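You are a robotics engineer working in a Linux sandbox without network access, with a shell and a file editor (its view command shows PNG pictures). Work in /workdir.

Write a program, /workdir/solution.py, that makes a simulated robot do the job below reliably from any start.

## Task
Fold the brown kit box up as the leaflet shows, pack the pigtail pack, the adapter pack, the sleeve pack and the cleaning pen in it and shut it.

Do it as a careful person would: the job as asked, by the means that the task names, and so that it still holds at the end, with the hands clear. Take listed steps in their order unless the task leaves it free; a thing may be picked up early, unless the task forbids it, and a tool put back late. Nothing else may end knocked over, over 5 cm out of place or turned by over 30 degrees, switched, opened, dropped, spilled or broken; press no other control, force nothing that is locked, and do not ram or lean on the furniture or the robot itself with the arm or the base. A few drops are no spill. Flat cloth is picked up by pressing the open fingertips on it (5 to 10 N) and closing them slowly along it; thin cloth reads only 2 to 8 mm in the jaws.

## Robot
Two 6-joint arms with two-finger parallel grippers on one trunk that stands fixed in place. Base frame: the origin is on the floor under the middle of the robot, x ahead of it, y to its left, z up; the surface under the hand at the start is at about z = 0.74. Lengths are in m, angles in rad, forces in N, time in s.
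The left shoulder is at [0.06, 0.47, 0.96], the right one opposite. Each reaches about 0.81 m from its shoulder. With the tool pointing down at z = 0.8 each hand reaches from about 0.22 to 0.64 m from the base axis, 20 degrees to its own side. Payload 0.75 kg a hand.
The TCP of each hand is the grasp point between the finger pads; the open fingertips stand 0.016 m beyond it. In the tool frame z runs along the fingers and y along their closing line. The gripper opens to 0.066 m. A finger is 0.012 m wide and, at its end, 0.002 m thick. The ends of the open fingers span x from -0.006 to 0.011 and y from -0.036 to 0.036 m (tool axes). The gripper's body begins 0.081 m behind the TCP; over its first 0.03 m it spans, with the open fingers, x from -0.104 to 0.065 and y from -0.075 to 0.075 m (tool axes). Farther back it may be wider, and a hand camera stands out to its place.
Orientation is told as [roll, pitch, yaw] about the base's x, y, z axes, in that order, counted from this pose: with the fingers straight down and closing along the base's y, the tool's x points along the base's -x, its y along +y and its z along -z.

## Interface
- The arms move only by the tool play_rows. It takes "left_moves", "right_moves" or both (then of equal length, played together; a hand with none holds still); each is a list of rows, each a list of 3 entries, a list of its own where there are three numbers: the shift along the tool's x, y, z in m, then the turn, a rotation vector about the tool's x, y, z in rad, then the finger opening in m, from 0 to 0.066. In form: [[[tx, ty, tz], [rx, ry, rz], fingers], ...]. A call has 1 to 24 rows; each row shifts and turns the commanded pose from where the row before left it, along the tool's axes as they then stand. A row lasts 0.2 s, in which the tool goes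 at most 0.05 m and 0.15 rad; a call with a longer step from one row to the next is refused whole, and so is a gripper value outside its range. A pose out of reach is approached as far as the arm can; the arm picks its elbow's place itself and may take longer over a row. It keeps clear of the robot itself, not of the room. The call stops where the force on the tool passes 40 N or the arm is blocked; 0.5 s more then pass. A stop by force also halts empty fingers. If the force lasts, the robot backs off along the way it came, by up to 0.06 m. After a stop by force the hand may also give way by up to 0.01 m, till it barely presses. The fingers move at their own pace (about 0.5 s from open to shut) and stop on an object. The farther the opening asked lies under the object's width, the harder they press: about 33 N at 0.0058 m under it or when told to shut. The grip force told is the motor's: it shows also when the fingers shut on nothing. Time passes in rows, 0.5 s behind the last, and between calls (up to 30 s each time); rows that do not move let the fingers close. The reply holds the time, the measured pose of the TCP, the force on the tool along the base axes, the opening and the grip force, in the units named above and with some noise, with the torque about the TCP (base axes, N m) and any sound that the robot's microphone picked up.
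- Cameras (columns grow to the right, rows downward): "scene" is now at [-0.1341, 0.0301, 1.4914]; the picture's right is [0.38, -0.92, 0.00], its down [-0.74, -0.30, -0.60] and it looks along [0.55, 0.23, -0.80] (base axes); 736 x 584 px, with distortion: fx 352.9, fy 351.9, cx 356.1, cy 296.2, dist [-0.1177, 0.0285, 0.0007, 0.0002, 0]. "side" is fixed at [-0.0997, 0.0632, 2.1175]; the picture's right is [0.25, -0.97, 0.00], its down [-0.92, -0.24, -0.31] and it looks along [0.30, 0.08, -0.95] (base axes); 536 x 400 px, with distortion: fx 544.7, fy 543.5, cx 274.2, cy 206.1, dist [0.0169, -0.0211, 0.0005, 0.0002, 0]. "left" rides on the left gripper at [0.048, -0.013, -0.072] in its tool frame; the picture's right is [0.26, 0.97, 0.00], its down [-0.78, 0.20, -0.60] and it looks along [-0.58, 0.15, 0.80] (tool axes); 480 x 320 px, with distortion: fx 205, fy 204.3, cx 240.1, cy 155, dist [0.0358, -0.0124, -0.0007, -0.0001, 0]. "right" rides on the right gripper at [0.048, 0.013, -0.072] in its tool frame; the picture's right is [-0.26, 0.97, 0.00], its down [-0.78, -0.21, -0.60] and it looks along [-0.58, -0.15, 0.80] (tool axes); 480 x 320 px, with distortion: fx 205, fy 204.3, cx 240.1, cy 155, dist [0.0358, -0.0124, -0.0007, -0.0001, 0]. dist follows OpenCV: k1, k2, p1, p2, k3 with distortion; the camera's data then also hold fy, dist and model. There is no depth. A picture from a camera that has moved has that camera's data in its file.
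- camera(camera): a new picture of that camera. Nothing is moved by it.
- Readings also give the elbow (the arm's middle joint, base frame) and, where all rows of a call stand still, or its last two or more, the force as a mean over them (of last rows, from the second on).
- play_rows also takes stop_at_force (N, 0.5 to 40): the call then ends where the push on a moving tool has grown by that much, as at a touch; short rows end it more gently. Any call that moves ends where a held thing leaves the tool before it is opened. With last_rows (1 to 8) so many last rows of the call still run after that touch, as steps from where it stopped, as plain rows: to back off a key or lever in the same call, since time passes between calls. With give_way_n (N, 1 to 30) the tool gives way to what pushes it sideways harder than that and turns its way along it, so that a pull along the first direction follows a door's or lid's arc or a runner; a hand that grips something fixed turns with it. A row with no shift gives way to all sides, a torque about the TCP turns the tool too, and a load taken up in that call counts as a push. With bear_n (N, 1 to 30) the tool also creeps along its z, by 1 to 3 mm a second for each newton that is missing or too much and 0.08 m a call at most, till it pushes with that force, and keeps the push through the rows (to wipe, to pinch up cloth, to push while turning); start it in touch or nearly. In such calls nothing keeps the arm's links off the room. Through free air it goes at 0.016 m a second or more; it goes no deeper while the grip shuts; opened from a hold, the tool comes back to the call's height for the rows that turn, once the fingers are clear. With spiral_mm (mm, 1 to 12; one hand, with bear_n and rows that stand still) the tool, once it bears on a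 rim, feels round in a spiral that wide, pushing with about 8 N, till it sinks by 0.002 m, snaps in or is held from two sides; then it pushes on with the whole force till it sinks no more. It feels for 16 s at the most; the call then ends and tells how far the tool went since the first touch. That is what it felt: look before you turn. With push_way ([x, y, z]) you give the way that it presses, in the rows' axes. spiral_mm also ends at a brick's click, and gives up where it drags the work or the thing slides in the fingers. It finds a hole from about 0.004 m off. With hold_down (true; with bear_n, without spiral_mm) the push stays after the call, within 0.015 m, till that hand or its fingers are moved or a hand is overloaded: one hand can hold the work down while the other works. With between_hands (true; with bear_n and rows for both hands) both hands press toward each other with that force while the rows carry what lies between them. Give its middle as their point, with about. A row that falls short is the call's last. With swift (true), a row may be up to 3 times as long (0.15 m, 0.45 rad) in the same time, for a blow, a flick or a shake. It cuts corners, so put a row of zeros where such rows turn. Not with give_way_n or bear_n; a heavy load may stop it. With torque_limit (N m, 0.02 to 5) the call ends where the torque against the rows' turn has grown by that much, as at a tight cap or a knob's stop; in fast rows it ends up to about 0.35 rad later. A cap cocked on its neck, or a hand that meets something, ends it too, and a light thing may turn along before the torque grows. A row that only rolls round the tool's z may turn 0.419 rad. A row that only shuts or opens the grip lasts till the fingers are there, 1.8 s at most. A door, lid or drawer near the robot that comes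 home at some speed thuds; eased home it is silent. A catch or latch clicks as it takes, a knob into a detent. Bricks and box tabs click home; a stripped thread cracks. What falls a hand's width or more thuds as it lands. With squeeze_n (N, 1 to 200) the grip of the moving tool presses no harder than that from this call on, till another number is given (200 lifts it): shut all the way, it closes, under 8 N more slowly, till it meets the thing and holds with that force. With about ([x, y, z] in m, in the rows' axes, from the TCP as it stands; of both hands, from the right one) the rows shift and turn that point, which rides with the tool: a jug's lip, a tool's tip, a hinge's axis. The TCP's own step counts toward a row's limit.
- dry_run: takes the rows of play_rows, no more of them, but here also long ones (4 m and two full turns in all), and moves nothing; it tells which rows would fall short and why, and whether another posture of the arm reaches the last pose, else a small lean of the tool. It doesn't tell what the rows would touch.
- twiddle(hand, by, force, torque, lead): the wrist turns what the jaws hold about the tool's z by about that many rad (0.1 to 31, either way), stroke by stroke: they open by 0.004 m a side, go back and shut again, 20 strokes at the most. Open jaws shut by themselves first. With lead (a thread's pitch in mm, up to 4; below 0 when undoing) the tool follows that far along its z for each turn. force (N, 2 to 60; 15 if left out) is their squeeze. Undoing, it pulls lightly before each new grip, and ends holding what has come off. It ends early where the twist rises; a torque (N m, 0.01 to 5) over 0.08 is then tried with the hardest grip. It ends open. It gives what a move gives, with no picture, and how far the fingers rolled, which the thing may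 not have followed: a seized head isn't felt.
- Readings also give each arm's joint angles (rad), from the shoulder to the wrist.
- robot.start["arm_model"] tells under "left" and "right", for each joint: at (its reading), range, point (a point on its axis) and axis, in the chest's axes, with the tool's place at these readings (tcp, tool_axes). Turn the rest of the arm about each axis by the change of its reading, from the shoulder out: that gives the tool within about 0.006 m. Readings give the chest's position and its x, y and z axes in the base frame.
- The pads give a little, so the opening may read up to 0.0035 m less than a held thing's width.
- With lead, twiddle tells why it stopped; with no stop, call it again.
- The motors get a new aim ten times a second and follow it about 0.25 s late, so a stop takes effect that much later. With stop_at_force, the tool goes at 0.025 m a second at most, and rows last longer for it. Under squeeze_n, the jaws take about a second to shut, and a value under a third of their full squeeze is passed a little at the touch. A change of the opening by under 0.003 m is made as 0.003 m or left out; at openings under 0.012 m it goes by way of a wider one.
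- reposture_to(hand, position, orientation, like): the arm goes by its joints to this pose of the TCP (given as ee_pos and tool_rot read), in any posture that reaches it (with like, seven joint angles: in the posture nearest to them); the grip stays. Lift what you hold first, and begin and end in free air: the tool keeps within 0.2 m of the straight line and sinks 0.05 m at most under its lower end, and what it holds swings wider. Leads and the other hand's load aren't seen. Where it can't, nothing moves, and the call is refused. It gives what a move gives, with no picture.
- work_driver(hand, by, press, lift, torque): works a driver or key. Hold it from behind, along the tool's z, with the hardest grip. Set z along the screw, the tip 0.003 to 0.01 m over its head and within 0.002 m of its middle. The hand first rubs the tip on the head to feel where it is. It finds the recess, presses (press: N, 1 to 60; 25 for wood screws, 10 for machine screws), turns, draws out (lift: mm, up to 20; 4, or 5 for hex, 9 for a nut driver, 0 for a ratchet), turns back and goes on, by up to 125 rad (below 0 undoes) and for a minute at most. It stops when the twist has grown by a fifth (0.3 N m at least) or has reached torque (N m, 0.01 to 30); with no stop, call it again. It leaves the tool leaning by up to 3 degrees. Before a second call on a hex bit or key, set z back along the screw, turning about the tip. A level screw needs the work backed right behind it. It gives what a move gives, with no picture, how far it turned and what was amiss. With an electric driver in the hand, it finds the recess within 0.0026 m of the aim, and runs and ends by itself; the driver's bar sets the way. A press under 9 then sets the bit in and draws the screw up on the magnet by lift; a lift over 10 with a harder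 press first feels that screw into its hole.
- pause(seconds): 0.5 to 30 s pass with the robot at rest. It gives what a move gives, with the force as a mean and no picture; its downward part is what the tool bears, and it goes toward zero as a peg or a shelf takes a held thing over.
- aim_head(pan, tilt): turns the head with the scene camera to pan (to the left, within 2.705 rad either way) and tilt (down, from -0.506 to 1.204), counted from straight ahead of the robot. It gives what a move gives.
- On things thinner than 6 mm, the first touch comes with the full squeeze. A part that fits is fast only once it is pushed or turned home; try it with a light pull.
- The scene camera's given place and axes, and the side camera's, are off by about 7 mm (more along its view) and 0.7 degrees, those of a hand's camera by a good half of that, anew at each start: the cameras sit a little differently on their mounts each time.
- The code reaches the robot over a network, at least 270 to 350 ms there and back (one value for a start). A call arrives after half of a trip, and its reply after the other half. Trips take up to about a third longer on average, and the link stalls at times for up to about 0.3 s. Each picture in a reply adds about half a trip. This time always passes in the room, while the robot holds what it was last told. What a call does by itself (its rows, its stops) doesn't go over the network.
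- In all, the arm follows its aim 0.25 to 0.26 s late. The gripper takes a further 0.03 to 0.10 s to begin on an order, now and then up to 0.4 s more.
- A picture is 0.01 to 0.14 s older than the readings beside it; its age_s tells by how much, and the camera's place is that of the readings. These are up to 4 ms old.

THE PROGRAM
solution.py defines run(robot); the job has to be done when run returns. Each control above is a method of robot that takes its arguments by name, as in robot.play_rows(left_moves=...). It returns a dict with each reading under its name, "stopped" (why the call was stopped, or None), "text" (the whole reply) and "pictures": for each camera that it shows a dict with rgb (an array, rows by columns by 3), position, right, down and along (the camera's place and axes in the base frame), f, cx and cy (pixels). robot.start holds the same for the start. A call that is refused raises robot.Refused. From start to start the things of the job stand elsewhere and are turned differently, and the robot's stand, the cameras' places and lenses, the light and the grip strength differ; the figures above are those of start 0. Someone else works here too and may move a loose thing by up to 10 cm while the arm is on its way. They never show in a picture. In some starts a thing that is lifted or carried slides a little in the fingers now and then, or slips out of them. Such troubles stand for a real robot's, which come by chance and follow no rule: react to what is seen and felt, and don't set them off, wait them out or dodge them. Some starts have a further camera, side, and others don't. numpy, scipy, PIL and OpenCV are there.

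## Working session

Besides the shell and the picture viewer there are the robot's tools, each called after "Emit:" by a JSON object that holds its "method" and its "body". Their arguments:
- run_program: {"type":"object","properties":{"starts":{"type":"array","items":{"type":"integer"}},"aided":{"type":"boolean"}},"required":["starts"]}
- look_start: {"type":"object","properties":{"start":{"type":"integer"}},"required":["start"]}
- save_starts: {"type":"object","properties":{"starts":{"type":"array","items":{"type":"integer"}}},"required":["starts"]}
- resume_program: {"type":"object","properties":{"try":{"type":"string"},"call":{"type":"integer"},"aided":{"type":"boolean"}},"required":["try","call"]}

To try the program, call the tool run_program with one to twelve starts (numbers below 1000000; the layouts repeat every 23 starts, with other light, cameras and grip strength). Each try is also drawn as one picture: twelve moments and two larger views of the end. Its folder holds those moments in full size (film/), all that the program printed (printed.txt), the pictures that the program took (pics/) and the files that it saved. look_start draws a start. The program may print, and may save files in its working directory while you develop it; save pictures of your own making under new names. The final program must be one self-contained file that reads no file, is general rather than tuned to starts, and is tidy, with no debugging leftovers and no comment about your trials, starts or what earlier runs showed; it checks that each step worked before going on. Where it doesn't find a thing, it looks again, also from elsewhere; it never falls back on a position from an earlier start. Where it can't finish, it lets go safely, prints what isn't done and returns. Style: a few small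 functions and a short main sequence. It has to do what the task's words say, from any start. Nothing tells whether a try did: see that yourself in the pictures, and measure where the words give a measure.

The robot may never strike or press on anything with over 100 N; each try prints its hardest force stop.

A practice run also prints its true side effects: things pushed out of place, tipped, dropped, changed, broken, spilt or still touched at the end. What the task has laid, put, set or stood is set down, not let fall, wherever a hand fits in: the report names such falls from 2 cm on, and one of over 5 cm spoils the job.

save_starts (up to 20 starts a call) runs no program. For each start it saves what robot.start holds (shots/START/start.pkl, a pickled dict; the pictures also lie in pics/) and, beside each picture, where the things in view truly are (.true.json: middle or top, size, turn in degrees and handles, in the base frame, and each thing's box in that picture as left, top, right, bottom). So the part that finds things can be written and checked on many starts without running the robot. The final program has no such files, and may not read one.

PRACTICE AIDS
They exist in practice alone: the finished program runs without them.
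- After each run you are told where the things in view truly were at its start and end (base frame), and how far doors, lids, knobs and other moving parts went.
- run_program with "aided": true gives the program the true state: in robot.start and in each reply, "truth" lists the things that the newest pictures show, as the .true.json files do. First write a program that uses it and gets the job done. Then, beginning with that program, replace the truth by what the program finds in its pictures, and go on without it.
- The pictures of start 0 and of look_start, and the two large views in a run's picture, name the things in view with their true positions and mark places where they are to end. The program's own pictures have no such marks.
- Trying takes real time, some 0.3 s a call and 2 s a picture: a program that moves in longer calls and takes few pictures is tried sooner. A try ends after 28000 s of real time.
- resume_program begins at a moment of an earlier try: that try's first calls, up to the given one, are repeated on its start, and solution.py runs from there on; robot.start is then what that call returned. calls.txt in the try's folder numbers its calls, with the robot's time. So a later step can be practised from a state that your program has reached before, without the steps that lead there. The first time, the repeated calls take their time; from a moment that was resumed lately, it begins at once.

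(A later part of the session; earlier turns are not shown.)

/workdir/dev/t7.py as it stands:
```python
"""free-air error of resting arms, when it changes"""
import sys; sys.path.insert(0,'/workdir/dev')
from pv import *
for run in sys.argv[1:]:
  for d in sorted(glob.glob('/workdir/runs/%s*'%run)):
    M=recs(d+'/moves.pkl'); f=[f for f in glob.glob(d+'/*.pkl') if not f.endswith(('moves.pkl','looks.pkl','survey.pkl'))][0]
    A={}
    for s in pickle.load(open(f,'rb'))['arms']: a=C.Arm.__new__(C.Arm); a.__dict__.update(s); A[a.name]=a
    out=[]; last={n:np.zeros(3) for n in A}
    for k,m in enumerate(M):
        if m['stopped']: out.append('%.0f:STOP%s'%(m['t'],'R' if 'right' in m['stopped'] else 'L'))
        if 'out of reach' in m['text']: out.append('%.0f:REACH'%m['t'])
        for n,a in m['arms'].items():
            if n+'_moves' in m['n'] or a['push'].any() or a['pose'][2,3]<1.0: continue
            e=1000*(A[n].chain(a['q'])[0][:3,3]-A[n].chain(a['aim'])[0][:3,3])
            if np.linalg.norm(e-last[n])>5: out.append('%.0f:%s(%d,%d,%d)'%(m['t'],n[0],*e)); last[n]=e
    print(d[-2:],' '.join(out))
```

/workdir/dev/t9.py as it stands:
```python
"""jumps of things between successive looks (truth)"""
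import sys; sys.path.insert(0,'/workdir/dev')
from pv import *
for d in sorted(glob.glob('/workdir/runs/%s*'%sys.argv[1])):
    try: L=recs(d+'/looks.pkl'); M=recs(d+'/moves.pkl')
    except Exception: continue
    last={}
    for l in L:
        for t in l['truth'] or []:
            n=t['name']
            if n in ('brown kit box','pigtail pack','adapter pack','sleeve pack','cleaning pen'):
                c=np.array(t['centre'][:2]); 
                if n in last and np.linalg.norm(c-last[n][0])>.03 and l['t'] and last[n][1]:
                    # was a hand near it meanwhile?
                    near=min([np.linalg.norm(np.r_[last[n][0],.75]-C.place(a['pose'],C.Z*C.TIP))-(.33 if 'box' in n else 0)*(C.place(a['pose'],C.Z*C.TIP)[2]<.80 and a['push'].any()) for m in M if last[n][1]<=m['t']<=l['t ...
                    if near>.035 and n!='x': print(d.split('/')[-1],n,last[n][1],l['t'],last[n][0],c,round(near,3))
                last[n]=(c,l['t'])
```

Emit:
{"method": "run_program", "body": {"starts": [135,136,133,131,121,115], "aided": true}}

```text
start 135: the program ran to its end; ended at 1152 s after 679 calls; force stops 1, the hardest at 40 N; side effects: none; picture: runs/114_start135/film.png
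truly, at the start (base frame, m): brown kit box middle [0.302, 0.184, 0.741], turned 17.0 degrees; pigtail pack middle [0.436, -0.204, 0.75], turned 178.0 degrees; brown kit box inside top [0.301, 0.186, 0.743], turned 17.0 degrees; adapter pack middle [0.484, -0.047, 0.751], turned 163.0 degrees; sleeve pack middle [0.235, -0.113, 0.749], turned -51.0 degrees; cleaning pen middle [0.321, -0.085, 0.749], turned -51.0 degrees; brown kit box front wall middle [0.336, 0.071, 0.741], turned to -0.0 degrees (shut 90.0, open 0.0); brown kit box right side middle [0.415, 0.219, 0.741], turned to 0.0 degrees (shut 90.0, open 0.0); brown kit box wall top middle [0.345, 0.043, 0.741], turned to -0.0 degrees (shut 90.0, open 0.0); brown kit box left side middle [0.189, 0.15, 0.741], turned to 0.0 degrees (shut 90.0, open 0.0); brown kit box right front ear middle [0.449, 0.106, 0.741], turned to -0.0 degrees (shut 90.0, open 0.0); brown kit box inner wall middle [0.354, 0.015, 0.741], turned to -0.0 degrees (shut 90.0, open 0.0); brown kit box left front ear middle [0.223, 0.037, 0.741], turned to -0.0 degrees (shut 90.0, open 0.0); brown kit box back wall middle [0.267, 0.297, 0.741], turned to -0.0 degrees (shut 90.0, open 0.0); brown kit box right back ear middle [0.38, 0.331, 0.741], turned to 0.0 degrees (shut 90.0, open 0.0); brown kit box left back ear middle [0.154, 0.262, 0.741], turned to 0.0 degrees (shut 90.0, open 0.0)
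truly, at the end (base frame, m): brown kit box middle [0.379, -0.109, 0.741], turned -4.0 degrees; pigtail pack middle [0.338, -0.139, 0.753], turned 86.0 degrees; brown kit box inside top [0.379, -0.108, 0.743], turned -4.0 degrees; adapter pack middle [0.348, -0.059, 0.754], turned -95.0 degrees; sleeve pack middle [0.413, -0.139, 0.752], turned -94.0 degrees; cleaning pen middle [0.386, -0.092, 0.752], turned -95.0 degrees; brown kit box wall top middle [0.374, -0.198, 0.795], turned to 90.3 degrees (shut 90.0, open 0.0); brown kit box left front ear middle [0.311, -0.194, 0.768], turned to 89.6 degrees (shut 90.0, open 0.0); brown kit box front wall middle [0.373, -0.201, 0.768], turned to 89.5 degrees (shut 90.0, open 0.0); brown kit box lid flap middle [0.374, -0.189, 0.773], turned to 87.4 degrees (shut 90.0, open 0.0); brown kit box inner wall middle [0.374, -0.194, 0.768], turned to 88.9 degrees (shut 90.0, open 0.0); brown kit box right front ear middle [0.436, -0.202, 0.768], turned to 89.6 degrees (shut 90.0, open 0.0); brown kit box left lid wing middle [0.295, -0.1, 0.774], turned to 95.6 degrees (shut 90.0, open 0.0); brown kit box lid middle [0.38, -0.102, 0.795], turned to 92.3 degrees (shut 90.0, open 0.0); brown kit box left side middle [0.288, -0.103, 0.768], turned to 89.3 degrees (shut 90.0, open 0.0); brown kit box right lid wing middle [0.464, -0.111, 0.774], turned to 94.9 degrees (shut 90.0, open 0.0)
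truly, parts that move: brown kit box front wall turns from 90 (shut) to 0 (open) degrees: -0 at the start, -0.2 to 92 on the way, 89.5 at the end; brown kit box right side turns from 90 (shut) to 0 (open) degrees: 0 at the start, 0 to 126.4 on the way, 89.3 at the end; brown kit box wall top turns from 90 (shut) to 0 (open) degrees: -0 at the start, -0.2 to 90.6 on the way, 90.3 at the end; brown kit box left side turns from 90 (shut) to 0 (open) degrees: 0 at the start, 0 to 131.3 on the way, 89.3 at the end; brown kit box right front ear turns from 90 (shut) to 0 (open) degrees: -0 at the start, -0 to 119.5 on the way, 89.6 at the end; brown kit box inner wall turns from 90 (shut) to 0 (open) degrees: -0 at the start, -0.2 to 110.4 on the way, 88.9 at the end; brown kit box left front ear turns from 90 (shut) to 0 (open) degrees: -0 at the start, -0 to 114.1 on the way, 89.6 at the end; brown kit box back wall turns from 90 (shut) to 0 (open) degrees: -0 at the start, -1.3 to 90.5 on the way, 87.6 at the end
done

start 136: the program ran to its end; ended at 1194 s after 666 calls; force stops 1, the hardest at 40 N; side effects: none; picture: runs/114_start136/film.png
truly, at the start (base frame, m): brown kit box middle [0.351, 0.104, 0.741], turned 30.0 degrees; pigtail pack middle [0.627, -0.14, 0.75], turned -125.0 degrees; brown kit box inside top [0.35, 0.106, 0.743], turned 30.0 degrees; adapter pack middle [0.491, -0.155, 0.751], turned -27.0 degrees; sleeve pack middle [0.238, -0.246, 0.749], turned 4.0 degrees; cleaning pen middle [0.375, -0.203, 0.749], turned 151.0 degrees; brown kit box left side middle [0.249, 0.045, 0.741], turned to 0.0 degrees (shut 90.0, open 0.0); brown kit box back wall middle [0.292, 0.207, 0.741], turned to -0.0 degrees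 (shut 90.0, open 0.0); brown kit box front wall middle [0.41, 0.002, 0.741], turned to -0.0 degrees (shut 90.0, open 0.0); brown kit box right side middle [0.453, 0.164, 0.741], turned to 0.0 degrees (shut 90.0, open 0.0); brown kit box wall top middle [0.425, -0.024, 0.741], turned to -0.0 degrees (shut 90.0, open 0.0); brown kit box left back ear middle [0.19, 0.147, 0.741], turned to 0.0 degrees (shut 90.0, open 0.0); brown kit box left front ear middle [0.308, -0.056, 0.741], turned to -0.0 degrees (shut 90.0, open 0.0); brown kit box right back ear middle [0.394, 0.265, 0.741], turned to 0.0 degrees (shut 90.0, open 0.0); brown kit box right front ear middle [0.512, 0.062, 0.741], turned to -0.0 degrees (shut 90.0, open 0.0); brown kit box inner wall middle [0.44, -0.049, 0.741], turned to -0.0 degrees (shut 90.0, open 0.0)
truly, at the end (base frame, m): brown kit box middle [0.374, -0.111, 0.741], turned 1.0 degrees; pigtail pack middle [0.337, -0.142, 0.753], turned -90.0 degrees; brown kit box inside top [0.374, -0.109, 0.743], turned 1.0 degrees; adapter pack middle [0.34, -0.061, 0.754], turned -90.0 degrees; sleeve pack middle [0.417, -0.138, 0.752], turned -91.0 degrees; cleaning pen middle [0.386, -0.075, 0.752], turned 90.0 degrees; brown kit box wall top middle [0.375, -0.2, 0.795], turned to 82.8 degrees (shut 90.0, open 0.0); brown kit box left front ear middle [0.312, -0.2, 0.768], turned to 89.6 degrees (shut 90.0, open 0.0); brown kit box front wall middle [0.375, -0.203, 0.768], turned to 89.5 degrees (shut 90.0, open 0.0); brown kit box inner wall middle [0.375, -0.196, 0.769], turned to 96.3 degrees (shut 90.0, open 0.0); brown kit box lid flap middle [0.375, -0.191, 0.771], turned to 87.0 degrees (shut 90.0, open 0.0); brown kit box right front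 ear middle [0.437, -0.199, 0.768], turned to 89.6 degrees (shut 90.0, open 0.0); brown kit box left lid wing middle [0.289, -0.108, 0.773], turned to 96.8 degrees (shut 90.0, open 0.0); brown kit box left side middle [0.282, -0.112, 0.768], turned to 89.4 degrees (shut 90.0, open 0.0); brown kit box lid middle [0.374, -0.104, 0.794], turned to 92.8 degrees (shut 90.0, open 0.0); brown kit box right lid wing middle [0.458, -0.106, 0.773], turned to 96.4 degrees (shut 90.0, open 0.0)
truly, parts that move: brown kit box left side turns from 90 (shut) to 0 (open) degrees: 0 at the start, 0 to 133.8 on the way, 89.4 at the end; brown kit box back wall turns from 90 (shut) to 0 (open) degrees: -0 at the start, -1.1 to 90.5 on the way, 87.7 at the end; brown kit box front wall turns from 90 (shut) to 0 (open) degrees: -0 at the start, -0.3 to 90.5 on the way, 89.5 at the end; brown kit box right side turns from 90 (shut) to 0 (open) degrees: 0 at the start, 0 to 123.9 on the way, 89.4 at the end; brown kit box wall top turns from 90 (shut) to 0 (open) degrees: -0 at the start, -0.1 to 94 on the way, 82.8 at the end; brown kit box left back ear turns from 90 (shut) to 0 (open) degrees: 0 at the start, 0 to 169.6 on the way, 89.7 at the end; brown kit box left front ear turns from 90 (shut) to 0 (open) degrees: -0 at the start, -0 to 119.1 on the way, 89.6 at the end; brown kit box right back ear turns from 90 (shut) to 0 (open) degrees: 0 at the start, 0 to 171.5 on the way, 89.8 at the end
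done

start 133: the program ran to its end; ended at 1277 s after 723 calls; force stops 1, the hardest at 40 N; side effects: none; picture: runs/114_start133/film.png
truly, at the start (base frame, m): brown kit box middle [0.326, 0.26, 0.741], turned -12.0 degrees; pigtail pack middle [0.436, -0.112, 0.75], turned 100.0 degrees; brown kit box inside top [0.326, 0.261, 0.743], turned -12.0 degrees; adapter pack middle [0.461, 0.004, 0.751], turned -71.0 degrees; sleeve pack middle [0.232, -0.024, 0.749], turned 168.0 degrees; cleaning pen middle [0.266, -0.146, 0.749], turned 127.0 degrees; brown kit box inner wall middle [0.29, 0.086, 0.741], turned to -0.0 degrees (shut 90.0, open 0.0); brown kit box wall top middle [0.296, 0.115, 0.741], turned to -0.0 degrees (shut 90.0, open 0.0); brown kit box right side middle [0.442, 0.236, 0.741], turned to 0.0 degrees (shut 90.0, open 0.0); brown kit box right front ear middle [0.418, 0.121, 0.741], turned to -0.0 degrees (shut 90.0, open 0.0); brown kit box front wall middle [0.302, 0.144, 0.741], turned to -0.0 degrees (shut 90.0, open 0.0); brown kit box back wall middle [0.349, 0.376, 0.741], turned to -0.0 degrees (shut 90.0, open 0.0); brown kit box right back ear middle [0.465, 0.351, 0.741], turned to 0.0 degrees (shut 90.0, open 0.0); brown kit box left side middle [0.21, 0.283, 0.741], turned to 0.0 degrees (shut 90.0, open 0.0); brown kit box left front ear middle [0.187, 0.168, 0.741], turned to -0.0 degrees (shut 90.0, open 0.0); brown kit box left back ear middle [0.234, 0.399, 0.741], turned to 0.0 degrees (shut 90.0, open 0.0)
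truly, at the end (base frame, m): brown kit box middle [0.373, -0.107, 0.741], turned 2.0 degrees; pigtail pack middle [0.335, -0.134, 0.753], turned 90.0 degrees; brown kit box inside top [0.373, -0.105, 0.743], turned 2.0 degrees; adapter pack middle [0.337, -0.053, 0.754], turned -89.0 degrees; sleeve pack middle [0.413, -0.133, 0.752], turned 91.0 degrees; cleaning pen middle [0.384, -0.071, 0.752], turned 91.0 degrees; brown kit box wall top middle [0.376, -0.195, 0.795], turned to 80.1 degrees (shut 90.0, open 0.0); brown kit box left front ear middle [0.313, -0.197, 0.768], turned to 89.6 degrees (shut 90.0, open 0.0); brown kit box front wall middle [0.376, -0.198, 0.768], turned to 89.6 degrees (shut 90.0, open 0.0); brown kit box inner wall middle [0.376, -0.191, 0.77], turned to 99.0 degrees (shut 90.0, open 0.0); brown kit box lid flap middle [0.375, -0.187, 0.77], turned to 86.6 degrees (shut 90.0, open 0.0); brown kit box right front ear middle [0.438, -0.193, 0.768], turned to 89.6 degrees (shut 90.0, open 0.0); brown kit box left lid wing middle [0.288, -0.106, 0.772], turned to 96.2 degrees (shut 90.0, open 0.0); brown kit box left side middle [0.281, -0.11, 0.768], turned to 89.4 degrees (shut 90.0, open 0.0); brown kit box lid middle [0.372, -0.1, 0.793], turned to 93.2 degrees (shut 90.0, open 0.0)
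truly, parts that move: brown kit box inner wall turns from 90 (shut) to 0 (open) degrees: -0 at the start, -3.5 to 109.3 on the way, 99 at the end; brown kit box wall top turns from 90 (shut) to 0 (open) degrees: -0 at the start, -0.1 to 110.4 on the way, 80.1 at the end; brown kit box right side turns from 90 (shut) to 0 (open) degrees: 0 at the start, 0 to 124.9 on the way, 89.4 at the end; brown kit box right front ear turns from 90 (shut) to 0 (open) degrees: -0 at the start, -0 to 115.5 on the way, 89.6 at the end; brown kit box front wall turns from 90 (shut) to 0 (open) degrees: -0 at the start, -0.6 to 90.5 on the way, 89.6 at the end; brown kit box back wall turns from 90 (shut) to 0 (open) degrees: -0 at the start, -0.5 to 90.5 on the way, 87.8 at the end; brown kit box right back ear turns from 90 (shut) to 0 (open) degrees: 0 at the start, 0 to 171.9 on the way, 89.9 at the end; brown kit box left side turns from 90 (shut) to 0 (open) degrees: 0 at the start, 0 to 133.5 on the way, 89.4 at the end
Could not lock the front wall: the front wall is not pinned.
Could not lock the front wall: the left hand was stopped on its way: stopped in row 1 (right hand): the held thing left the tool; the commanded pose is now the measured one.
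done

start 131: the program ran to its end; ended at 1215 s after 711 calls; force stops 1, the hardest at 40 N; side effects: none; picture: runs/114_start131/film.png
truly, at the start (base frame, m): brown kit box middle [0.315, 0.001, 0.741], turned 33.0 degrees; pigtail pack middle [0.495, -0.264, 0.75], turned -128.0 degrees; brown kit box inside top [0.314, 0.002, 0.743], turned 33.0 degrees; adapter pack middle [0.395, -0.274, 0.751], turned 164.0 degrees; sleeve pack middle [0.306, -0.285, 0.749], turned 156.0 degrees; cleaning pen middle [0.225, -0.226, 0.749], turned -98.0 degrees; brown kit box left side middle [0.215, -0.063, 0.741], turned to 0.0 degrees (shut 90.0, open 0.0); brown kit box back wall middle [0.251, 0.1, 0.741], turned to -0.0 degrees (shut 90.0, open 0.0); brown kit box front wall middle [0.379, -0.099, 0.741], turned to -0.0 degrees (shut 90.0, open 0.0); brown kit box right side middle [0.414, 0.064, 0.741], turned to 0.0 degrees (shut 90.0, open 0.0); brown kit box left back ear middle [0.152, 0.036, 0.741], turned to 0.0 degrees (shut 90.0, open 0.0); brown kit box wall top middle [0.395, -0.124, 0.741], turned to -0.0 degrees (shut 90.0, open 0.0); brown kit box left front ear middle [0.279, -0.162, 0.741], turned to -0.0 degrees (shut 90.0, open 0.0); brown kit box right back ear middle [0.351, 0.163, 0.741], turned to 0.0 degrees (shut 90.0, open 0.0); brown kit box right front ear middle [0.478, -0.035, 0.741], turned to -0.0 degrees (shut 90.0, open 0.0); brown kit box inner wall middle [0.411, -0.149, 0.741], turned to -0.0 degrees (shut 90.0, open 0.0)
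truly, at the end (base frame, m): brown kit box middle [0.379, -0.104, 0.741], turned -3.0 degrees; pigtail pack middle [0.338, -0.13, 0.753], turned -95.0 degrees; brown kit box inside top [0.379, -0.102, 0.743], turned -3.0 degrees; adapter pack middle [0.347, -0.058, 0.754], turned 87.0 degrees; sleeve pack middle [0.415, -0.138, 0.752], turned 85.0 degrees; cleaning pen middle [0.386, -0.088, 0.752], turned -95.0 degrees; brown kit box wall top middle [0.375, -0.192, 0.794], turned to 91.3 degrees (shut 90.0, open 0.0); brown kit box left front ear middle [0.312, -0.189, 0.768], turned to 89.6 degrees (shut 90.0, open 0.0); brown kit box front wall middle [0.375, -0.195, 0.768], turned to 89.5 degrees (shut 90.0, open 0.0); brown kit box lid flap middle [0.375, -0.184, 0.773], turned to 87.4 degrees (shut 90.0, open 0.0); brown kit box inner wall middle [0.375, -0.188, 0.768], turned to 87.9 degrees (shut 90.0, open 0.0); brown kit box right front ear middle [0.437, -0.195, 0.768], turned to 89.6 degrees (shut 90.0, open 0.0); brown kit box left lid wing middle [0.294, -0.096, 0.774], turned to 95.7 degrees (shut 90.0, open 0.0); brown kit box lid middle [0.379, -0.096, 0.795], turned to 92.3 degrees (shut 90.0, open 0.0); brown kit box left side middle [0.287, -0.099, 0.768], turned to 89.3 degrees (shut 90.0, open 0.0); brown kit box right lid wing middle [0.464, -0.104, 0.774], turned to 95.6 degrees (shut 90.0, open 0.0)
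truly, parts that move: brown kit box left side turns from 90 (shut) to 0 (open) degrees: 0 at the start, 0 to 131.5 on the way, 89.3 at the end; brown kit box back wall turns from 90 (shut) to 0 (open) degrees: -0 at the start, -1.8 to 90.4 on the way, 87.6 at the end; brown kit box front wall turns from 90 (shut) to 0 (open) degrees: -0 at the start, -0.1 to 90.5 on the way, 89.5 at the end; brown kit box right side turns from 90 (shut) to 0 (open) degrees: 0 at the start, 0 to 125.2 on the way, 89.3 at the end; brown kit box left back ear turns from 90 (shut) to 0 (open) degrees: 0 at the start, 0 to 167.4 on the way, 89.5 at the end; brown kit box wall top turns from 90 (shut) to 0 (open) degrees: -0 at the start, -0.2 to 107.3 on the way, 91.3 at the end; brown kit box left front ear turns from 90 (shut) to 0 (open) degrees: -0 at the start, -0 to 114.8 on the way, 89.6 at the end; brown kit box right back ear turns from 90 (shut) to 0 (open) degrees: 0 at the start, 0 to 172 on the way, 89.5 at the end
done

start 121: the program ran to its end; ended at 1272 s after 725 calls; force stops 1, the hardest at 40 N; side effects: none; picture: runs/114_start121/film.png
truly, at the start (base frame, m): brown kit box middle [0.318, 0.203, 0.741], turned 25.0 degrees; pigtail pack middle [0.599, -0.069, 0.75], turned 142.0 degrees; brown kit box inside top [0.317, 0.205, 0.743], turned 25.0 degrees; adapter pack middle [0.494, -0.012, 0.751], turned 74.0 degrees; sleeve pack middle [0.241, -0.071, 0.749], turned 107.0 degrees; cleaning pen middle [0.378, -0.127, 0.749], turned 47.0 degrees; brown kit box inner wall middle [0.393, 0.043, 0.741], turned to -0.0 degrees (shut 90.0, open 0.0); brown kit box left front ear middle [0.261, 0.047, 0.741], turned to -0.0 degrees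 (shut 90.0, open 0.0); brown kit box wall top middle [0.381, 0.069, 0.741], turned to -0.0 degrees (shut 90.0, open 0.0); brown kit box front wall middle [0.368, 0.096, 0.741], turned to -0.0 degrees (shut 90.0, open 0.0); brown kit box left side middle [0.211, 0.153, 0.741], turned to 0.0 degrees (shut 90.0, open 0.0); brown kit box right side middle [0.425, 0.254, 0.741], turned to 0.0 degrees (shut 90.0, open 0.0); brown kit box back wall middle [0.268, 0.311, 0.741], turned to -0.0 degrees (shut 90.0, open 0.0); brown kit box right front ear middle [0.475, 0.147, 0.741], turned to -0.0 degrees (shut 90.0, open 0.0); brown kit box left back ear middle [0.161, 0.26, 0.741], turned to 0.0 degrees (shut 90.0, open 0.0); brown kit box right back ear middle [0.375, 0.36, 0.741], turned to 0.0 degrees (shut 90.0, open 0.0)
truly, at the end (base frame, m): brown kit box middle [0.377, -0.111, 0.741], turned 0.0 degrees; pigtail pack middle [0.333, -0.138, 0.753], turned -94.0 degrees; brown kit box inside top [0.377, -0.109, 0.743], turned 0.0 degrees; adapter pack middle [0.341, -0.067, 0.754], turned 88.0 degrees; sleeve pack middle [0.411, -0.141, 0.752], turned 89.0 degrees; cleaning pen middle [0.387, -0.071, 0.752], turned 88.0 degrees; brown kit box wall top middle [0.377, -0.199, 0.794], turned to 91.5 degrees (shut 90.0, open 0.0); brown kit box left front ear middle [0.314, -0.199, 0.768], turned to 89.6 degrees (shut 90.0, open 0.0); brown kit box front wall middle [0.377, -0.203, 0.768], turned to 89.5 degrees (shut 90.0, open 0.0); brown kit box lid flap middle [0.377, -0.191, 0.773], turned to 87.4 degrees (shut 90.0, open 0.0); brown kit box inner wall middle [0.377, -0.195, 0.768], turned to 87.7 degrees (shut 90.0, open 0.0); brown kit box right front ear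 middle [0.439, -0.199, 0.768], turned to 89.6 degrees (shut 90.0, open 0.0); brown kit box left lid wing middle [0.292, -0.107, 0.774], turned to 96.3 degrees (shut 90.0, open 0.0); brown kit box lid middle [0.377, -0.104, 0.795], turned to 92.3 degrees (shut 90.0, open 0.0); brown kit box left side middle [0.285, -0.111, 0.768], turned to 89.4 degrees (shut 90.0, open 0.0); brown kit box right lid wing middle [0.462, -0.107, 0.774], turned to 95.9 degrees (shut 90.0, open 0.0)
truly, parts that move: brown kit box inner wall turns from 90 (shut) to 0 (open) degrees: -0 at the start, -0.1 to 104.9 on the way, 87.7 at the end; brown kit box left front ear turns from 90 (shut) to 0 (open) degrees: -0 at the start, -0 to 118.9 on the way, 89.6 at the end; brown kit box wall top turns from 90 (shut) to 0 (open) degrees: -0 at the start, -0.1 to 111.9 on the way, 91.5 at the end; brown kit box front wall turns from 90 (shut) to 0 (open) degrees: -0 at the start, -0.5 to 92.5 on the way, 89.5 at the end; brown kit box left side turns from 90 (shut) to 0 (open) degrees: 0 at the start, 0 to 130.6 on the way, 89.4 at the end; brown kit box right side turns from 90 (shut) to 0 (open) degrees: 0 at the start, 0 to 124.5 on the way, 89.4 at the end; brown kit box back wall turns from 90 (shut) to 0 (open) degrees: -0 at the start, -0.5 to 90.5 on the way, 87.6 at the end; brown kit box right front ear turns from 90 (shut) to 0 (open) degrees: -0 at the start, -0 to 117.1 on the way, 89.6 at the end
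done

start 115: the program ran to its end; ended at 683 s after 387 calls; force stops 2, the hardest at 50 N; side effects: none; picture: runs/114_start115/film.png
truly, at the start (base frame, m): brown kit box middle [0.378, 0.22, 0.741], turned -21.0 degrees; pigtail pack middle [0.481, -0.012, 0.75], turned -12.0 degrees; brown kit box inside top [0.379, 0.221, 0.743], turned -21.0 degrees; adapter pack middle [0.443, -0.103, 0.751], turned 118.0 degrees; sleeve pack middle [0.244, -0.035, 0.749], turned -13.0 degrees; cleaning pen middle [0.29, -0.108, 0.749], turned 3.0 degrees; brown kit box inner wall middle [0.315, 0.054, 0.741], turned to -0.0 degrees (shut 90.0, open 0.0); brown kit box back wall middle [0.42, 0.33, 0.741], turned to -0.0 degrees (shut 90.0, open 0.0); brown kit box wall top middle [0.325, 0.081, 0.741], turned to -0.0 degrees (shut 90.0, open 0.0); brown kit box right side middle [0.488, 0.177, 0.741], turned to 0.0 degrees (shut 90.0, open 0.0); brown kit box right back ear middle [0.53, 0.287, 0.741], turned to 0.0 degrees (shut 90.0, open 0.0); brown kit box right front ear middle [0.446, 0.068, 0.741], turned to -0.0 degrees (shut 90.0, open 0.0); brown kit box front wall middle [0.336, 0.109, 0.741], turned to -0.0 degrees (shut 90.0, open 0.0); brown kit box left side middle [0.268, 0.262, 0.741], turned to 0.0 degrees (shut 90.0, open 0.0); brown kit box left back ear middle [0.31, 0.371, 0.741], turned to 0.0 degrees (shut 90.0, open 0.0); brown kit box lid middle [0.461, 0.436, 0.741], turned to 0.0 degrees (shut 90.0, open 0.0)
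truly, at the end (base frame, m): brown kit box middle [0.356, 0.149, 0.76], turned -23.0 degrees; pigtail pack middle [0.473, 0.132, 0.75], turned -60.0 degrees; brown kit box inside top [0.357, 0.151, 0.761], turned -23.0 degrees; adapter pack middle [0.495, -0.048, 0.751], turned 99.0 degrees; sleeve pack middle [0.531, -0.11, 0.749], turned -93.0 degrees; cleaning pen middle [0.382, 0.212, 0.749], turned -21.0 degrees; brown kit box left back ear middle [0.332, 0.253, 0.785], turned to 92.6 degrees (shut 90.0, open 0.0); brown kit box left side middle [0.272, 0.184, 0.785], turned to 91.4 degrees (shut 90.0, open 0.0); brown kit box left lid wing middle [0.347, 0.407, 0.75], turned to 0.7 degrees (shut 90.0, open 0.0); brown kit box back wall middle [0.402, 0.259, 0.76], turned to -3.0 degrees (shut 90.0, open 0.0); brown kit box lid middle [0.445, 0.363, 0.752], turned to -1.9 degrees (shut 90.0, open 0.0); brown kit box right back ear middle [0.451, 0.214, 0.789], turned to 73.8 degrees (shut 90.0, open 0.0); brown kit box left front ear middle [0.265, 0.091, 0.783], turned to 89.6 degrees (shut 90.0, open 0.0); brown kit box wall top middle [0.321, 0.068, 0.812], turned to 93.0 degrees (shut 90.0, open 0.0); brown kit box inner wall middle [0.323, 0.071, 0.786], turned to 86.2 degrees (shut 90.0, open 0.0); brown kit box lid flap middle [0.487, 0.462, 0.744], turned to 1.4 degrees (shut 90.0, open 0.0)
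truly, parts that move: brown kit box inner wall turns from 90 (shut) to 0 (open) degrees: -0 at the start, -0 to 111.2 on the way, 86.2 at the end; brown kit box back wall turns from 90 (shut) to 0 (open) degrees: -0 at the start, -3.7 to 0.1 on the way, -3 at the end; brown kit box wall top turns from 90 (shut) to 0 (open) degrees: -0 at the start, -0.8 to 93.1 on the way, 93 at the end; brown kit box right side turns from 90 (shut) to 0 (open) degrees: 0 at the start, 0 to 125.8 on the way, 89.5 at the end; brown kit box right back ear turns from 90 (shut) to 0 (open) degrees: 0 at the start, 0 to 170 on the way, 73.8 at the end; brown kit box right front ear turns from 90 (shut) to 0 (open) degrees: -0 at the start, -0 to 118 on the way, 89.6 at the end; brown kit box front wall turns from 90 (shut) to 0 (open) degrees: -0 at the start, -0.3 to 93.5 on the way, 89.5 at the end; brown kit box left side turns from 90 (shut) to 0 (open) degrees: 0 at the start, 0 to 134.7 on the way, 91.4 at the end
Could not lock the front wall: the front wall does not stay up.
Could not lock the front wall: the left hand was stopped: stopped in row 9 (left hand): the force on the tool passed its limit at 50 N (the readings are from after the stop); the commanded pose is now the measured one.
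Could not lock the front wall: the left hand was stopped: stopped in row 10 (left hand): the force on the tool passed its limit at 46 N (the readings are from after the stop); the commanded pose is now the measured one.
Could not lock the front wall: the box does not stay in its place.
NOT DONE lock_front
```

```bash
cd /workdir; awk '/===== *lock_front/{f=1} f' runs/114_start115/log.txt | cut -c1-230 | head -50; python3 dev/t9.py 114_start115 | head -20
```

```text
===== lock_front
saved lock_front at time 463.5
located [0.364 0.193] -2.7 {} [(240, 3843)] [0.360 0.199 -2]
   pressed left 20 9.7 [-1.2  2.7 29.4]
station 0.36 0.19 [0.36 0.19] -3.0 0.051
station 0.36 0.19 [0.36 0.19] -3.0 0.051
located [0.364 0.194] -2.7 {'front wall': 0} [(244, 3729), (200, 3674), (199, 3250)] [0.360 0.199 -2]
located [0.364 0.193] -2.8 {} [(245, 3739)] [0.360 0.199 -2]
 496 seated gf 2.1 shift -10.0 [0.359 0.198 -2] FW=15 [ 45 -10   4] [ -5 -11  33] F [ 6  0 -3] w57.3 
 499 lifted gf 2.4 [0.359 0.198 -2] FW=61 LFe=75 Ls=65 Rs=62 RFe=74 [ 21 -13  37] [-28 -14  66] F [13 -6 -1] w57.0 
 503 set [0.359 0.198 -2] WT=30 FW=21 LFe=63 RFe=63 [92  0 12] [44  1 40] F [-2  1  3] w56.2 
located [0.365 0.191] -2.4 {'front wall': 16} [(241, 3670), (241, 3669), (192, 3344)] [0.359 0.197 -2] IW=27
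 515 raised [0.359 0.197 -2] FW=89 LFe=102 RFe=103 [-23 -89  45] [-23 -71  74] F [ -4 -12   6] w34.8 
 518 pinned gf 6.6 [0.359 0.197 -2] WT=33 FW=93 IW=25 LFe=111 RFe=113 [-22 -86  50] [-22 -78  63] F [ 0  2 15] w15.2 
 532 side [0.361 0.197 -3] WT=43 Ls=85 FW=91 LFe=92 [-21 -88  49] [-21 -80  62] F [-1 -2 16] w15.5 
 542 side [0.361 0.198 -2] WT=54 Rs=88 IW=30 RFe=90 [-20 -89  47] [-20 -81  59] F [ 0  1 14] w15.2 
 552 64 [0.362 0.196 -3] WT=84 IW=74 LFe=90 Ls=89 [17 -3 33] [-24  -3  16] F [-7 -3  7] w44.4 
   squeezed -2 0.0166 26.1
 560 eased gf 26.2 [0.360 0.193 -4] WT=69 IW=111 [ 39 -98  29] [ 39 -83  23] F [-6  4  7] w16.6 
 564 pressed [0.360 0.193 -4] WT=76 IW=105 [-28 -88  42] [-28 -78  57] F [-2  1 22] w17.8 
   squeezed -2 0.0166 25.3
 572 eased gf 6.7 [0.360 0.195 -4] [ 38 -99  25] [ 39 -82  19] F [-2  3  5] w18.1 
 576 pressed [0.360 0.195 -4] WT=80 IW=100 [-30 -87  41] [-30 -77  56] F [ 1  9 25] w18.1  heard: click, click
 596 rolled [0.273 -0.183 -3 tilt 17] WT=93 IW=86 [-122  151  322] [-105  185  322] F [ 1 -2 -1] w38.1  heard: thud
located [ 0.296 -0.159] -12.6 {'front wall': 34} [(1, -2383), (12, -2014)] [0.273 -0.183 -3 tilt 17]
FAILED lock the front wall the front wall does not stay up 
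located [ 0.298 -0.16 ] -8.3 {} [(100, 3345)] [0.283 -0.183 -7 tilt 2] RBe=75 BW=-4
   pressed left 20 0.3 [-1.5  2.1 25.1]
station 0.36 0.19 [0.36 0.19] -8.0 0.059
station 0.36 0.19 [0.36 0.19] -8.0 0.059
station 0.36 0.19 [0.36 0.19] -8.0 0.059
located [0.354 0.155] -21.0 {} [(58, 2233)] [0.341 0.162 -22 tilt 1]
located [0.353 0.181] -21.4 {} [(89, 2966)] [0.332 0.166 -23 tilt 7]
located [0.355 0.182] -20.8 {} [(90, 2922)] [0.332 0.165 -22 tilt 7]
   STOP 638.2 stopped in row 9 (left hand): the force on the tool passed its limit at 50 N (the readings are from after the stop); the commanded pose is now the measured one
FAILED lock the front wall the left hand was stopped: stopped in row 9 (left hand): the force on the tool passed its limit at 50 N (the readings are from after the stop); the commanded pose is now the measured one ~~^^^^^^^^^^^^^^
  File "solution.py", line 1005, in work
    raise Failed(f"the {arm.name} hand was stopped: {rig.reply['stopped']}")
<run_path>.Failed: the left hand was stopped: stopped in row 9 (left hand): the force on the tool passed its limit at 50 N (the readings are from after the stop); the commanded pose is now the measured one

located [0.363 0.178] -21.6 {} [(89, 2757)] [0.339 0.159 -23 tilt 7]
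   STOP 653.5 stopped in row 10 (left hand): the force on the tool passed its limit at 46 N (the readings are from after the stop); the commanded pose is now the measured one
FAILED lock the front wall the left hand was stopped: stopped in row 10 (left hand): the force on the tool passed its limit at 46 N (the readings are from after the stop); the commanded pose is now the measured one ~^^^^^^^^^^^^^^
  File "solution.py", line 1005, in work
    raise Failed(f"the {arm.name} hand was stopped: {rig.reply['stopped']}")
<run_path>.Failed: the left hand was stopped: stopped in row 10 (left hand): the force on the tool passed its limit at 46 N (the readings are from after the stop); the commanded pose is now the measured one

located [0.374 0.142] -19.5 {} [(93, 2265)] [0.356 0.149 -22 tilt 4] BW=-0 Ls=92
located [0.379 0.17 ] -21.4 {} [(93, 2925)] [0.356 0.149 -22 tilt 7]
located [0.37  0.146] -21.0 {} [(119, 2711)] [0.356 0.149 -22 tilt 2] BW=-3
114_start115 pigtail pack 605.1 622.0 [ 0.399 -0.166] [0.458 0.145] 0.097
114_start115 adapter pack 605.1 622.0 [ 0.443 -0.103] [ 0.495 -0.048] 0.149
114_start115 cleaning pen 605.1 622.0 [ 0.29  -0.108] [0.367 0.224] 0.044
```

View /workdir/runs/114_start115/film.png

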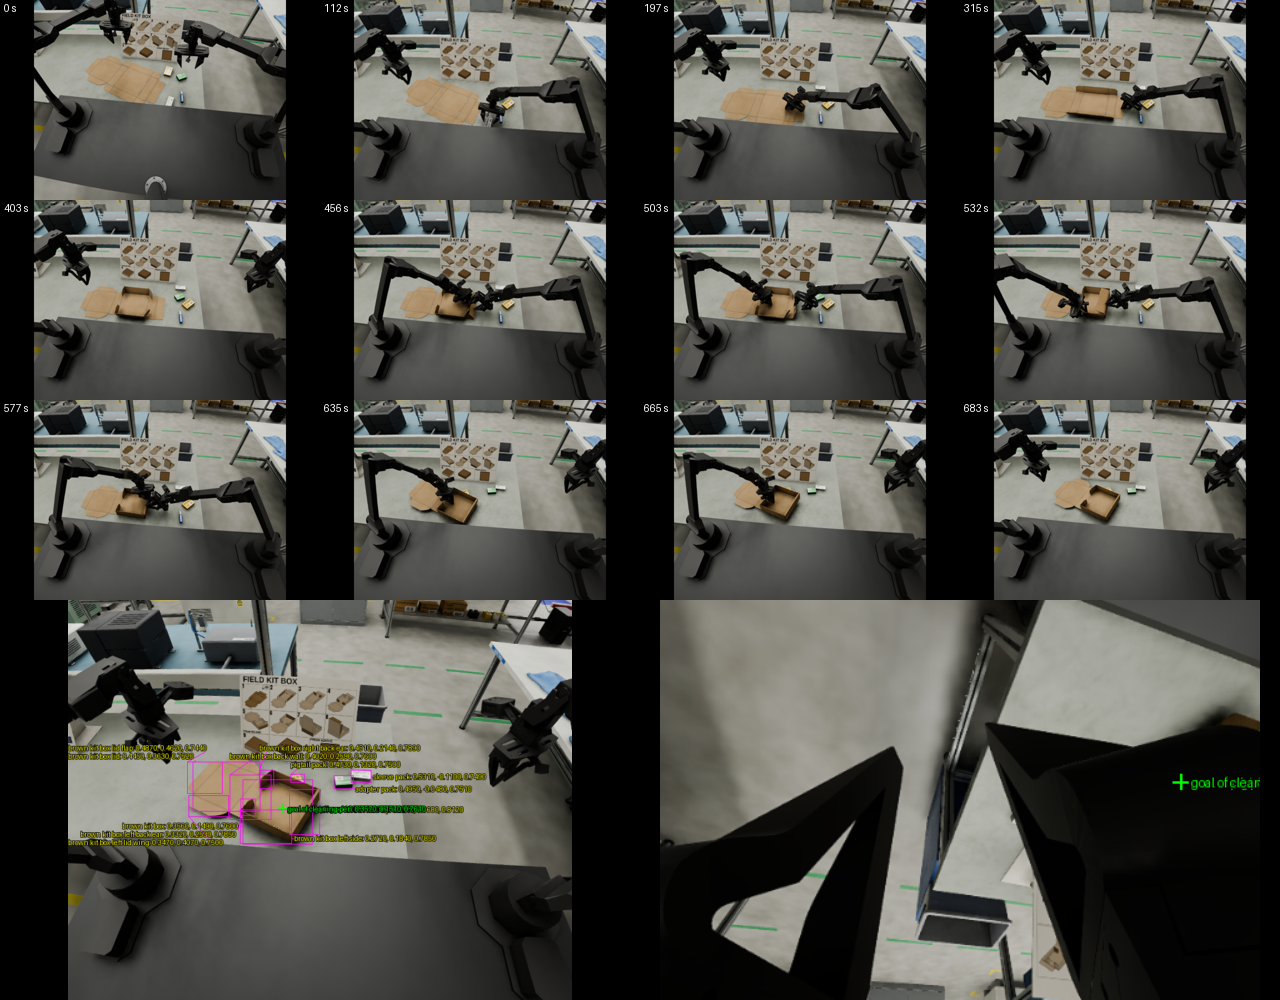

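```bash
cd /workdir; cat dev/tr.py; python3 dev/tr.py 114_start115 572 597 | cut -c1-250; cat src/05_debug.py | head -70
```

```text
"""tips in the base frame (mm): tr.py RUN t0 t1"""
import sys; sys.path.insert(0,'/workdir/dev')
from pv import *
d=glob.glob('/workdir/runs/%s*'%sys.argv[1])[0]
for m in recs(d+'/moves.pkl'):
    if float(sys.argv[2])<=m['t']<=float(sys.argv[3]):
        s='%.0f'%m['t']
        for n,a in m['arms'].items():
            if len(sys.argv)>4 and n[0] not in sys.argv[4]: continue
            tip=C.place(a['pose'],C.Z*C.TIP)-(0,0,.74); cmd=C.place(a['command'],C.Z*C.TIP)-(0,0,.74)
            s+=' %s%s %s lead %s p%s F%s w%.0f'%(n[0].upper(),m['n'].get(n+'_moves',''),*(','.join('%.0f'%x for x in v) for v in (tip*1000,(cmd-tip)*1000,a['push'],a['force'])),a['width']*1000)
        print(s,(m['stopped'] or '')[:30],'REACH' if 'out of reach' in m['text'] else '')
572 L2 399,95,22 lead -5,6,-4 p0,0,-4 F-2,3,5 w18 R 345,94,62 lead 4,-2,9 p0,0,0 F4,5,-6 w26  
576 L 399,95,22 lead -5,5,-4 p0,0,-4 F-1,1,2 w18 R12 332,107,49 lead -1,-36,-60 p0,3,-24 F1,9,25 w18  
579 L3 399,95,21 lead -5,5,-3 p0,0,-4 F-4,3,2 w38 R 332,105,46 lead -1,-34,-58 p0,3,-24 F-2,-0,28 w17  
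581 L5 402,92,37 lead -1,3,11 p0,0,0 F2,-3,-5 w38 R 332,104,46 lead -1,-34,-57 p0,3,-24 F-2,-1,28 w17  
582 L4 400,102,90 lead 2,5,12 p0,0,0 F0,-1,-5 w38 R 332,104,46 lead -1,-33,-57 p0,3,-24 F-3,-2,29 w17  
586 L12 259,359,320 lead -5,5,6 p0,0,0 F1,-1,-4 w38 R 332,104,46 lead -2,-33,-57 p0,3,-24 F-3,-2,28 w17  
587 L 258,360,320 lead -5,4,6 p0,0,0 F1,-1,-3 w38 R3 330,91,16 lead 1,-20,-28 p0,3,-24 F-0,3,12 w36  
590 L 258,360,321 lead -5,4,5 p0,0,0 F2,-1,-2 w38 R11 346,99,59 lead 4,-3,14 p0,0,0 F5,8,-7 w37  
592 L 259,360,321 lead -5,4,5 p0,0,0 F1,-2,-2 w38 R3 347,76,86 lead 3,-2,12 p0,0,0 F6,6,-6 w37  
596 L 259,360,322 lead -5,4,4 p0,0,0 F1,-2,-1 w38 R15 260,-357,322 lead -0,8,-0 p0,0,0 F1,1,-3 w36  
import pickle, os, time
import numpy as np
np.set_printoptions(suppress=True, linewidth=220, precision=4)
AIDED = [False]; TRUTH = {}
def debug(*a):
    with open('log.txt', 'a') as f: print(*a, file=f)
def plain(o):
    if isinstance(o, (list, tuple)): return [plain(i) for i in o]
    if isinstance(o, dict): return {k: plain(v) for k, v in o.items()}
    if type(o).__name__ == 'View': return dict(view=1, rgb=o.rgb, pose=o.pose, arm=o.arm.name if o.arm else None, q=o.q, f=o.focus[0], fy=o.focus[1], cx=o.centre[0], cy=o.centre[1], dist=o.dist)
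    if type(o).__name__ == 'Arm': return dict(o.__dict__)
    return o
def keep(name, o): pickle.dump(plain(o), open(name + '.pkl', 'wb'))
SHORT = {'left side':'Ls','right side':'Rs','left front ear':'LFe','right front ear':'RFe','left back ear':'LBe','right back ear':'RBe','front wall':'FW','wall top':'WT','inner wall':'IW','back wall':'BW','lid':'Lid','left lid wing':'Lw','right lid wing':'Rw','lid flap':'Fl'}
LAST = {}
def truth_line(truth):
    """the box and the folds that changed since they were last told"""
    out = []
    for t in truth or []:
        n = t['name'].replace('brown kit box', '').strip()
        if n == '': out.insert(0, '[%.3f %.3f %d%s]' % (*t['centre'][:2], t['yaw'], ' tilt %d' % t['tilt'] if t['tilt'] else ''))
        elif n in SHORT and abs(t['now'] - LAST.get(n, 0)) > 2.5: out.append('%s=%.0f' % (SHORT[n], t['now'])); LAST[n] = t['now']
    return ' '.join(out)
def truth_box(rig): return truth_line(rig.seen.get('truth'))
def tips(arm, base): return [(place(np.linalg.inv(base) @ arm.pose, (0, s * arm.width / 2, TIP)) * 1000).round().astype(int) for s in ((-1, 1) if arm.width > .003 else (0,))]
def snap(rig, tag, arm, base=None, cams=('scene',)):
    T = {}
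    if rig.robot.start.get('truth'):
        for c in cams + (arm.name,):
            for t in rig.robot.camera(camera=c).get('truth') or []: T[t['name']] = t
    base = rig.box if base is None else base
    debug('%4.0f' % rig.reply['time_s'], tag, truth_line(list(T.values())), *tips(arm, base), 'F', (base[:3, :3].T @ arm.force).round().astype(int), 'w%.1f' % (arm.width * 1000), (rig.reply['stopped'] or '')[:80], *[l for l in rig.reply['text'].split('\n') if 'sound' in l or 'heard' in l or 'reach' in l])
def things(rig):
    inv = np.linalg.inv(rig.box)
    debug([(t['name'][:3], (1000 * place(inv, t['centre'])).round().tolist(), t['yaw'], t['tilt']) for t in rig.robot.camera(camera='scene').get('truth') or [] if 'box' not in t['name']])
def save_rig(rig, name='rig'):
    pickle.dump(dict(arms=[dict(a.__dict__) for a in rig.arms], rest={k: v for k, v in rig.__dict__.items() if k not in ('robot', 'arms', 'left', 'right', 'seen', 'site', 'holder')}), open(name + '.pkl', 'wb'))
    debug('saved', name, 'at time', getattr(rig, 'reply', {}).get('time_s'))
def load_rig(robot, blob):
    import base64, zlib
    d = min((pickle.loads(zlib.decompress(base64.b64decode(b))) for b in blob.split(',')), key=lambda d: sum(np.abs(np.array(robot.start[a['name'] + '_joint angles'])[JOINTS] - a['q']).sum() for a in d['arms']))
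    rig = Rig.__new__(Rig); rig.robot = robot; rig.site = rig.holder = None; rig.__dict__.update(d['rest']); rig.folds = {'back wall': 0, 'lid': 0, **rig.folds}
    rig.arms = [Arm.__new__(Arm) for _ in range(2)]
    for a, s in zip(rig.arms, d['arms']): a.lead = np.zeros(6); a.bias = np.zeros(6); a.__dict__.update(s)
    rig.left, rig.right = rig.arms
    return rig
def log(rig, rows, options):
    if rig.reply['stopped'] or 'reach' in rig.reply['text']: debug('   STOP', rig.reply['time_s'], rig.reply['stopped'], *[l for l in rig.reply['text'].split('\n') if 'reach' in l])
    with open('moves.pkl', 'ab') as f:
        pickle.dump(dict(box=rig.box, t=rig.reply['time_s'], stopped=rig.reply['stopped'], text=rig.reply['text'], options=options, n={k: len(v) for k, v in rows.items()}, arms={a.name: dict(q=a.q, bias=a.bias, aim=a.aim, slack=a.slack, push=a.push, command=a.command, force=a.force, pose=a.pose, bend=a.bend, grip=a.grip, width=a.width) for a in rig.arms}, rest=dict(box=rig.box, folds=rig.folds, items=rig.items, packed=rig.packed)), f)
def log_look(rig, reply, view):
    rig.seen = reply
    with open('looks.pkl', 'ab') as f:
        pickle.dump(dict(t=getattr(rig, 'reply', {}).get('time_s'), key=int(view.rgb.sum()), box=rig.box, folds=dict(rig.folds), truth=reply.get('truth'), arm=view.arm.name if view.arm else None, pose=view.pose, leaflet=rig.leaflet), f)
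```

```bash
cd /workdir; awk '/===== *lock_front/{f=1} /===== *pack/{f=0} f' runs/114_start133/log.txt | grep -v "^station\|^located\|^ *File\|^ *raise\|^$"| cut -c1-200; python3 dev/t7.py 114 | cut -c1-220; grep -c "lifted gf 0\.[0-5]" runs/114*/log.txt
```

```text
===== lock_front
saved lock_front at time 469.7
   pressed left 20 6.4 [-4.9  4.1 28.8]
 501 seated gf 5.3 shift -3.9 [0.363 0.197 -3] [52 -9  3] [  1 -10  33] F [18 -5 -1] w58.8 
 504 lifted gf 2.5 [0.363 0.197 -3] FW=54 LFe=71 Ls=64 Rs=61 RFe=69 [ 29 -11  42] [-20 -12  71] F [13 -5  0] w56.8 
 508 set [0.363 0.196 -3] WT=53 FW=20 LFe=63 RFe=61 [93  1 14] [45  1 42] F [-1  2  4] w55.9 
 521 raised [0.362 0.196 -3] WT=70 IW=1 FW=79 RFe=105 LFe=104 [ -2 -93  58] [ -2 -76  86] F [  1 -11  10] w32.6 
 524 pinned gf 0.1 [0.362 0.196 -3] [ -3 -92  59] [ -3 -86  69] F [ 4 -1 21] w12.1 
FAILED lock the front wall the front wall is not pinned 
   pressed left 20 9.4 [-2.7  0.4 26.4]
 573 raised [0.362 0.195 -3] WT=50 FW=87 LFe=102 RFe=103 [-23 -91  42] [-24 -73  72] F [ -4 -11   5] w34.7 
 576 pinned gf 6.7 [0.362 0.195 -3] WT=60 LFe=109 RFe=111 [-22 -90  46] [-22 -82  60] F [-1  1 13] w16.2 
 590 side [0.362 0.195 -3] WT=67 Ls=86 LFe=89 RFe=113 [-22 -92  45] [-22 -83  59] F [ 1  1 14] w16.3 
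 601 side [0.363 0.196 -3] WT=83 Rs=87 FW=83 RFe=89 [-22 -93  44] [-22 -85  57] F [-2 -3 14] w15.3 
   STOP 602.9 stopped in row 1 (right hand): the held thing left the tool; the commanded pose is now the measured one
FAILED lock the front wall the left hand was stopped on its way: stopped in row 1 (right hand): the held thing left the tool; the commanded pose is now the measured one tion.py", line 1022, in hop
    rig.go(arm, raised(arm.goal, height))
    ~~~~~~^^^^^^^^^^^^^^^^^^^^^^^^^^^^^^^
<run_path>.Failed: the left hand was stopped on its way: stopped in row 1 (right hand): the held thing left the tool; the commanded pose is now the measured one
   pressed left 20 12.0 [-2.7  2.8 31. ]
 657 raised [0.358 0.196 -5] WT=50 FW=87 LFe=102 Ls=67 RFe=104 Rs=63 [-21 -91  42] [-21 -73  71] F [ -3 -11   5] w34.3 
 660 pinned gf 6.7 [0.358 0.196 -5] WT=61 LFe=110 RFe=112 [-19 -90  46] [-19 -82  60] F [ 0  2 16] w15.8 
 674 side [0.359 0.196 -5] WT=67 Ls=87 LFe=90 [-19 -91  45] [-19 -82  59] F [-1 -1 15] w16.0 
 683 side [0.359 0.196 -5] WT=90 Rs=89 RFe=89 [-19 -92  42] [-19 -84  55] F [ 0  1 13] w15.5 
 694 64 [0.362 0.192 -7] WT=97 IW=57 Ls=90 [19 -3 34] [-22  -2  17] F [-6 -4  5] w44.4 
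   squeezed -2 0.0179 14.1
 703 eased gf 8.5 [0.361 0.191 -7] WT=80 IW=101 FW=90 [ 43 -99  27] [ 44 -82  20] F [-4  3  2] w17.9 
 708 pressed [0.361 0.191 -7] [-20 -93  40] [-20 -84  55] F [-3 -2 28] w18.0  heard: click, click
 727 rolled [0.362 0.193 -7] [-130  147  324] [-114  182  324] F [ 2 -1 -2] w37.6 
15 262:l(-1,2,-4) 638:STOPL 654:STOPL
21 495:STOPL 555:r(-3,0,3) 866:r(2,0,2) 1140:l(-3,0,-3)
31 212:l(3,5,1) 381:l(1,1,-3) 392:r(-2,5,1) 593:l(5,3,0) 598:r(1,1,1) 693:l(4,3,4) 742:STOPR 746:l(0,0,0) 867:r(1,0,-3)
33 433:STOPL 540:r(-3,-2,-5) 603:STOPR 622:r(1,-3,-3) 731:r(4,0,-1) 885:r(-3,-4,-2) 922:r(0,0,-1) 1080:l(-3,0,-3)
35 332:l(3,3,-1) 409:l(0,0,-3) 446:STOPL 646:l(-1,-2,1)
36 12:r(-3,1,-3) 408:STOPL 475:r(-1,0,1) 699:STOPR 853:r(-2,0,-3)
runs/114_start115/log.txt:1
runs/114_start121/log.txt:6
runs/114_start131/log.txt:5
runs/114_start133/log.txt:3
runs/114_start135/log.txt:3
runs/114_start136/log.txt:3
```

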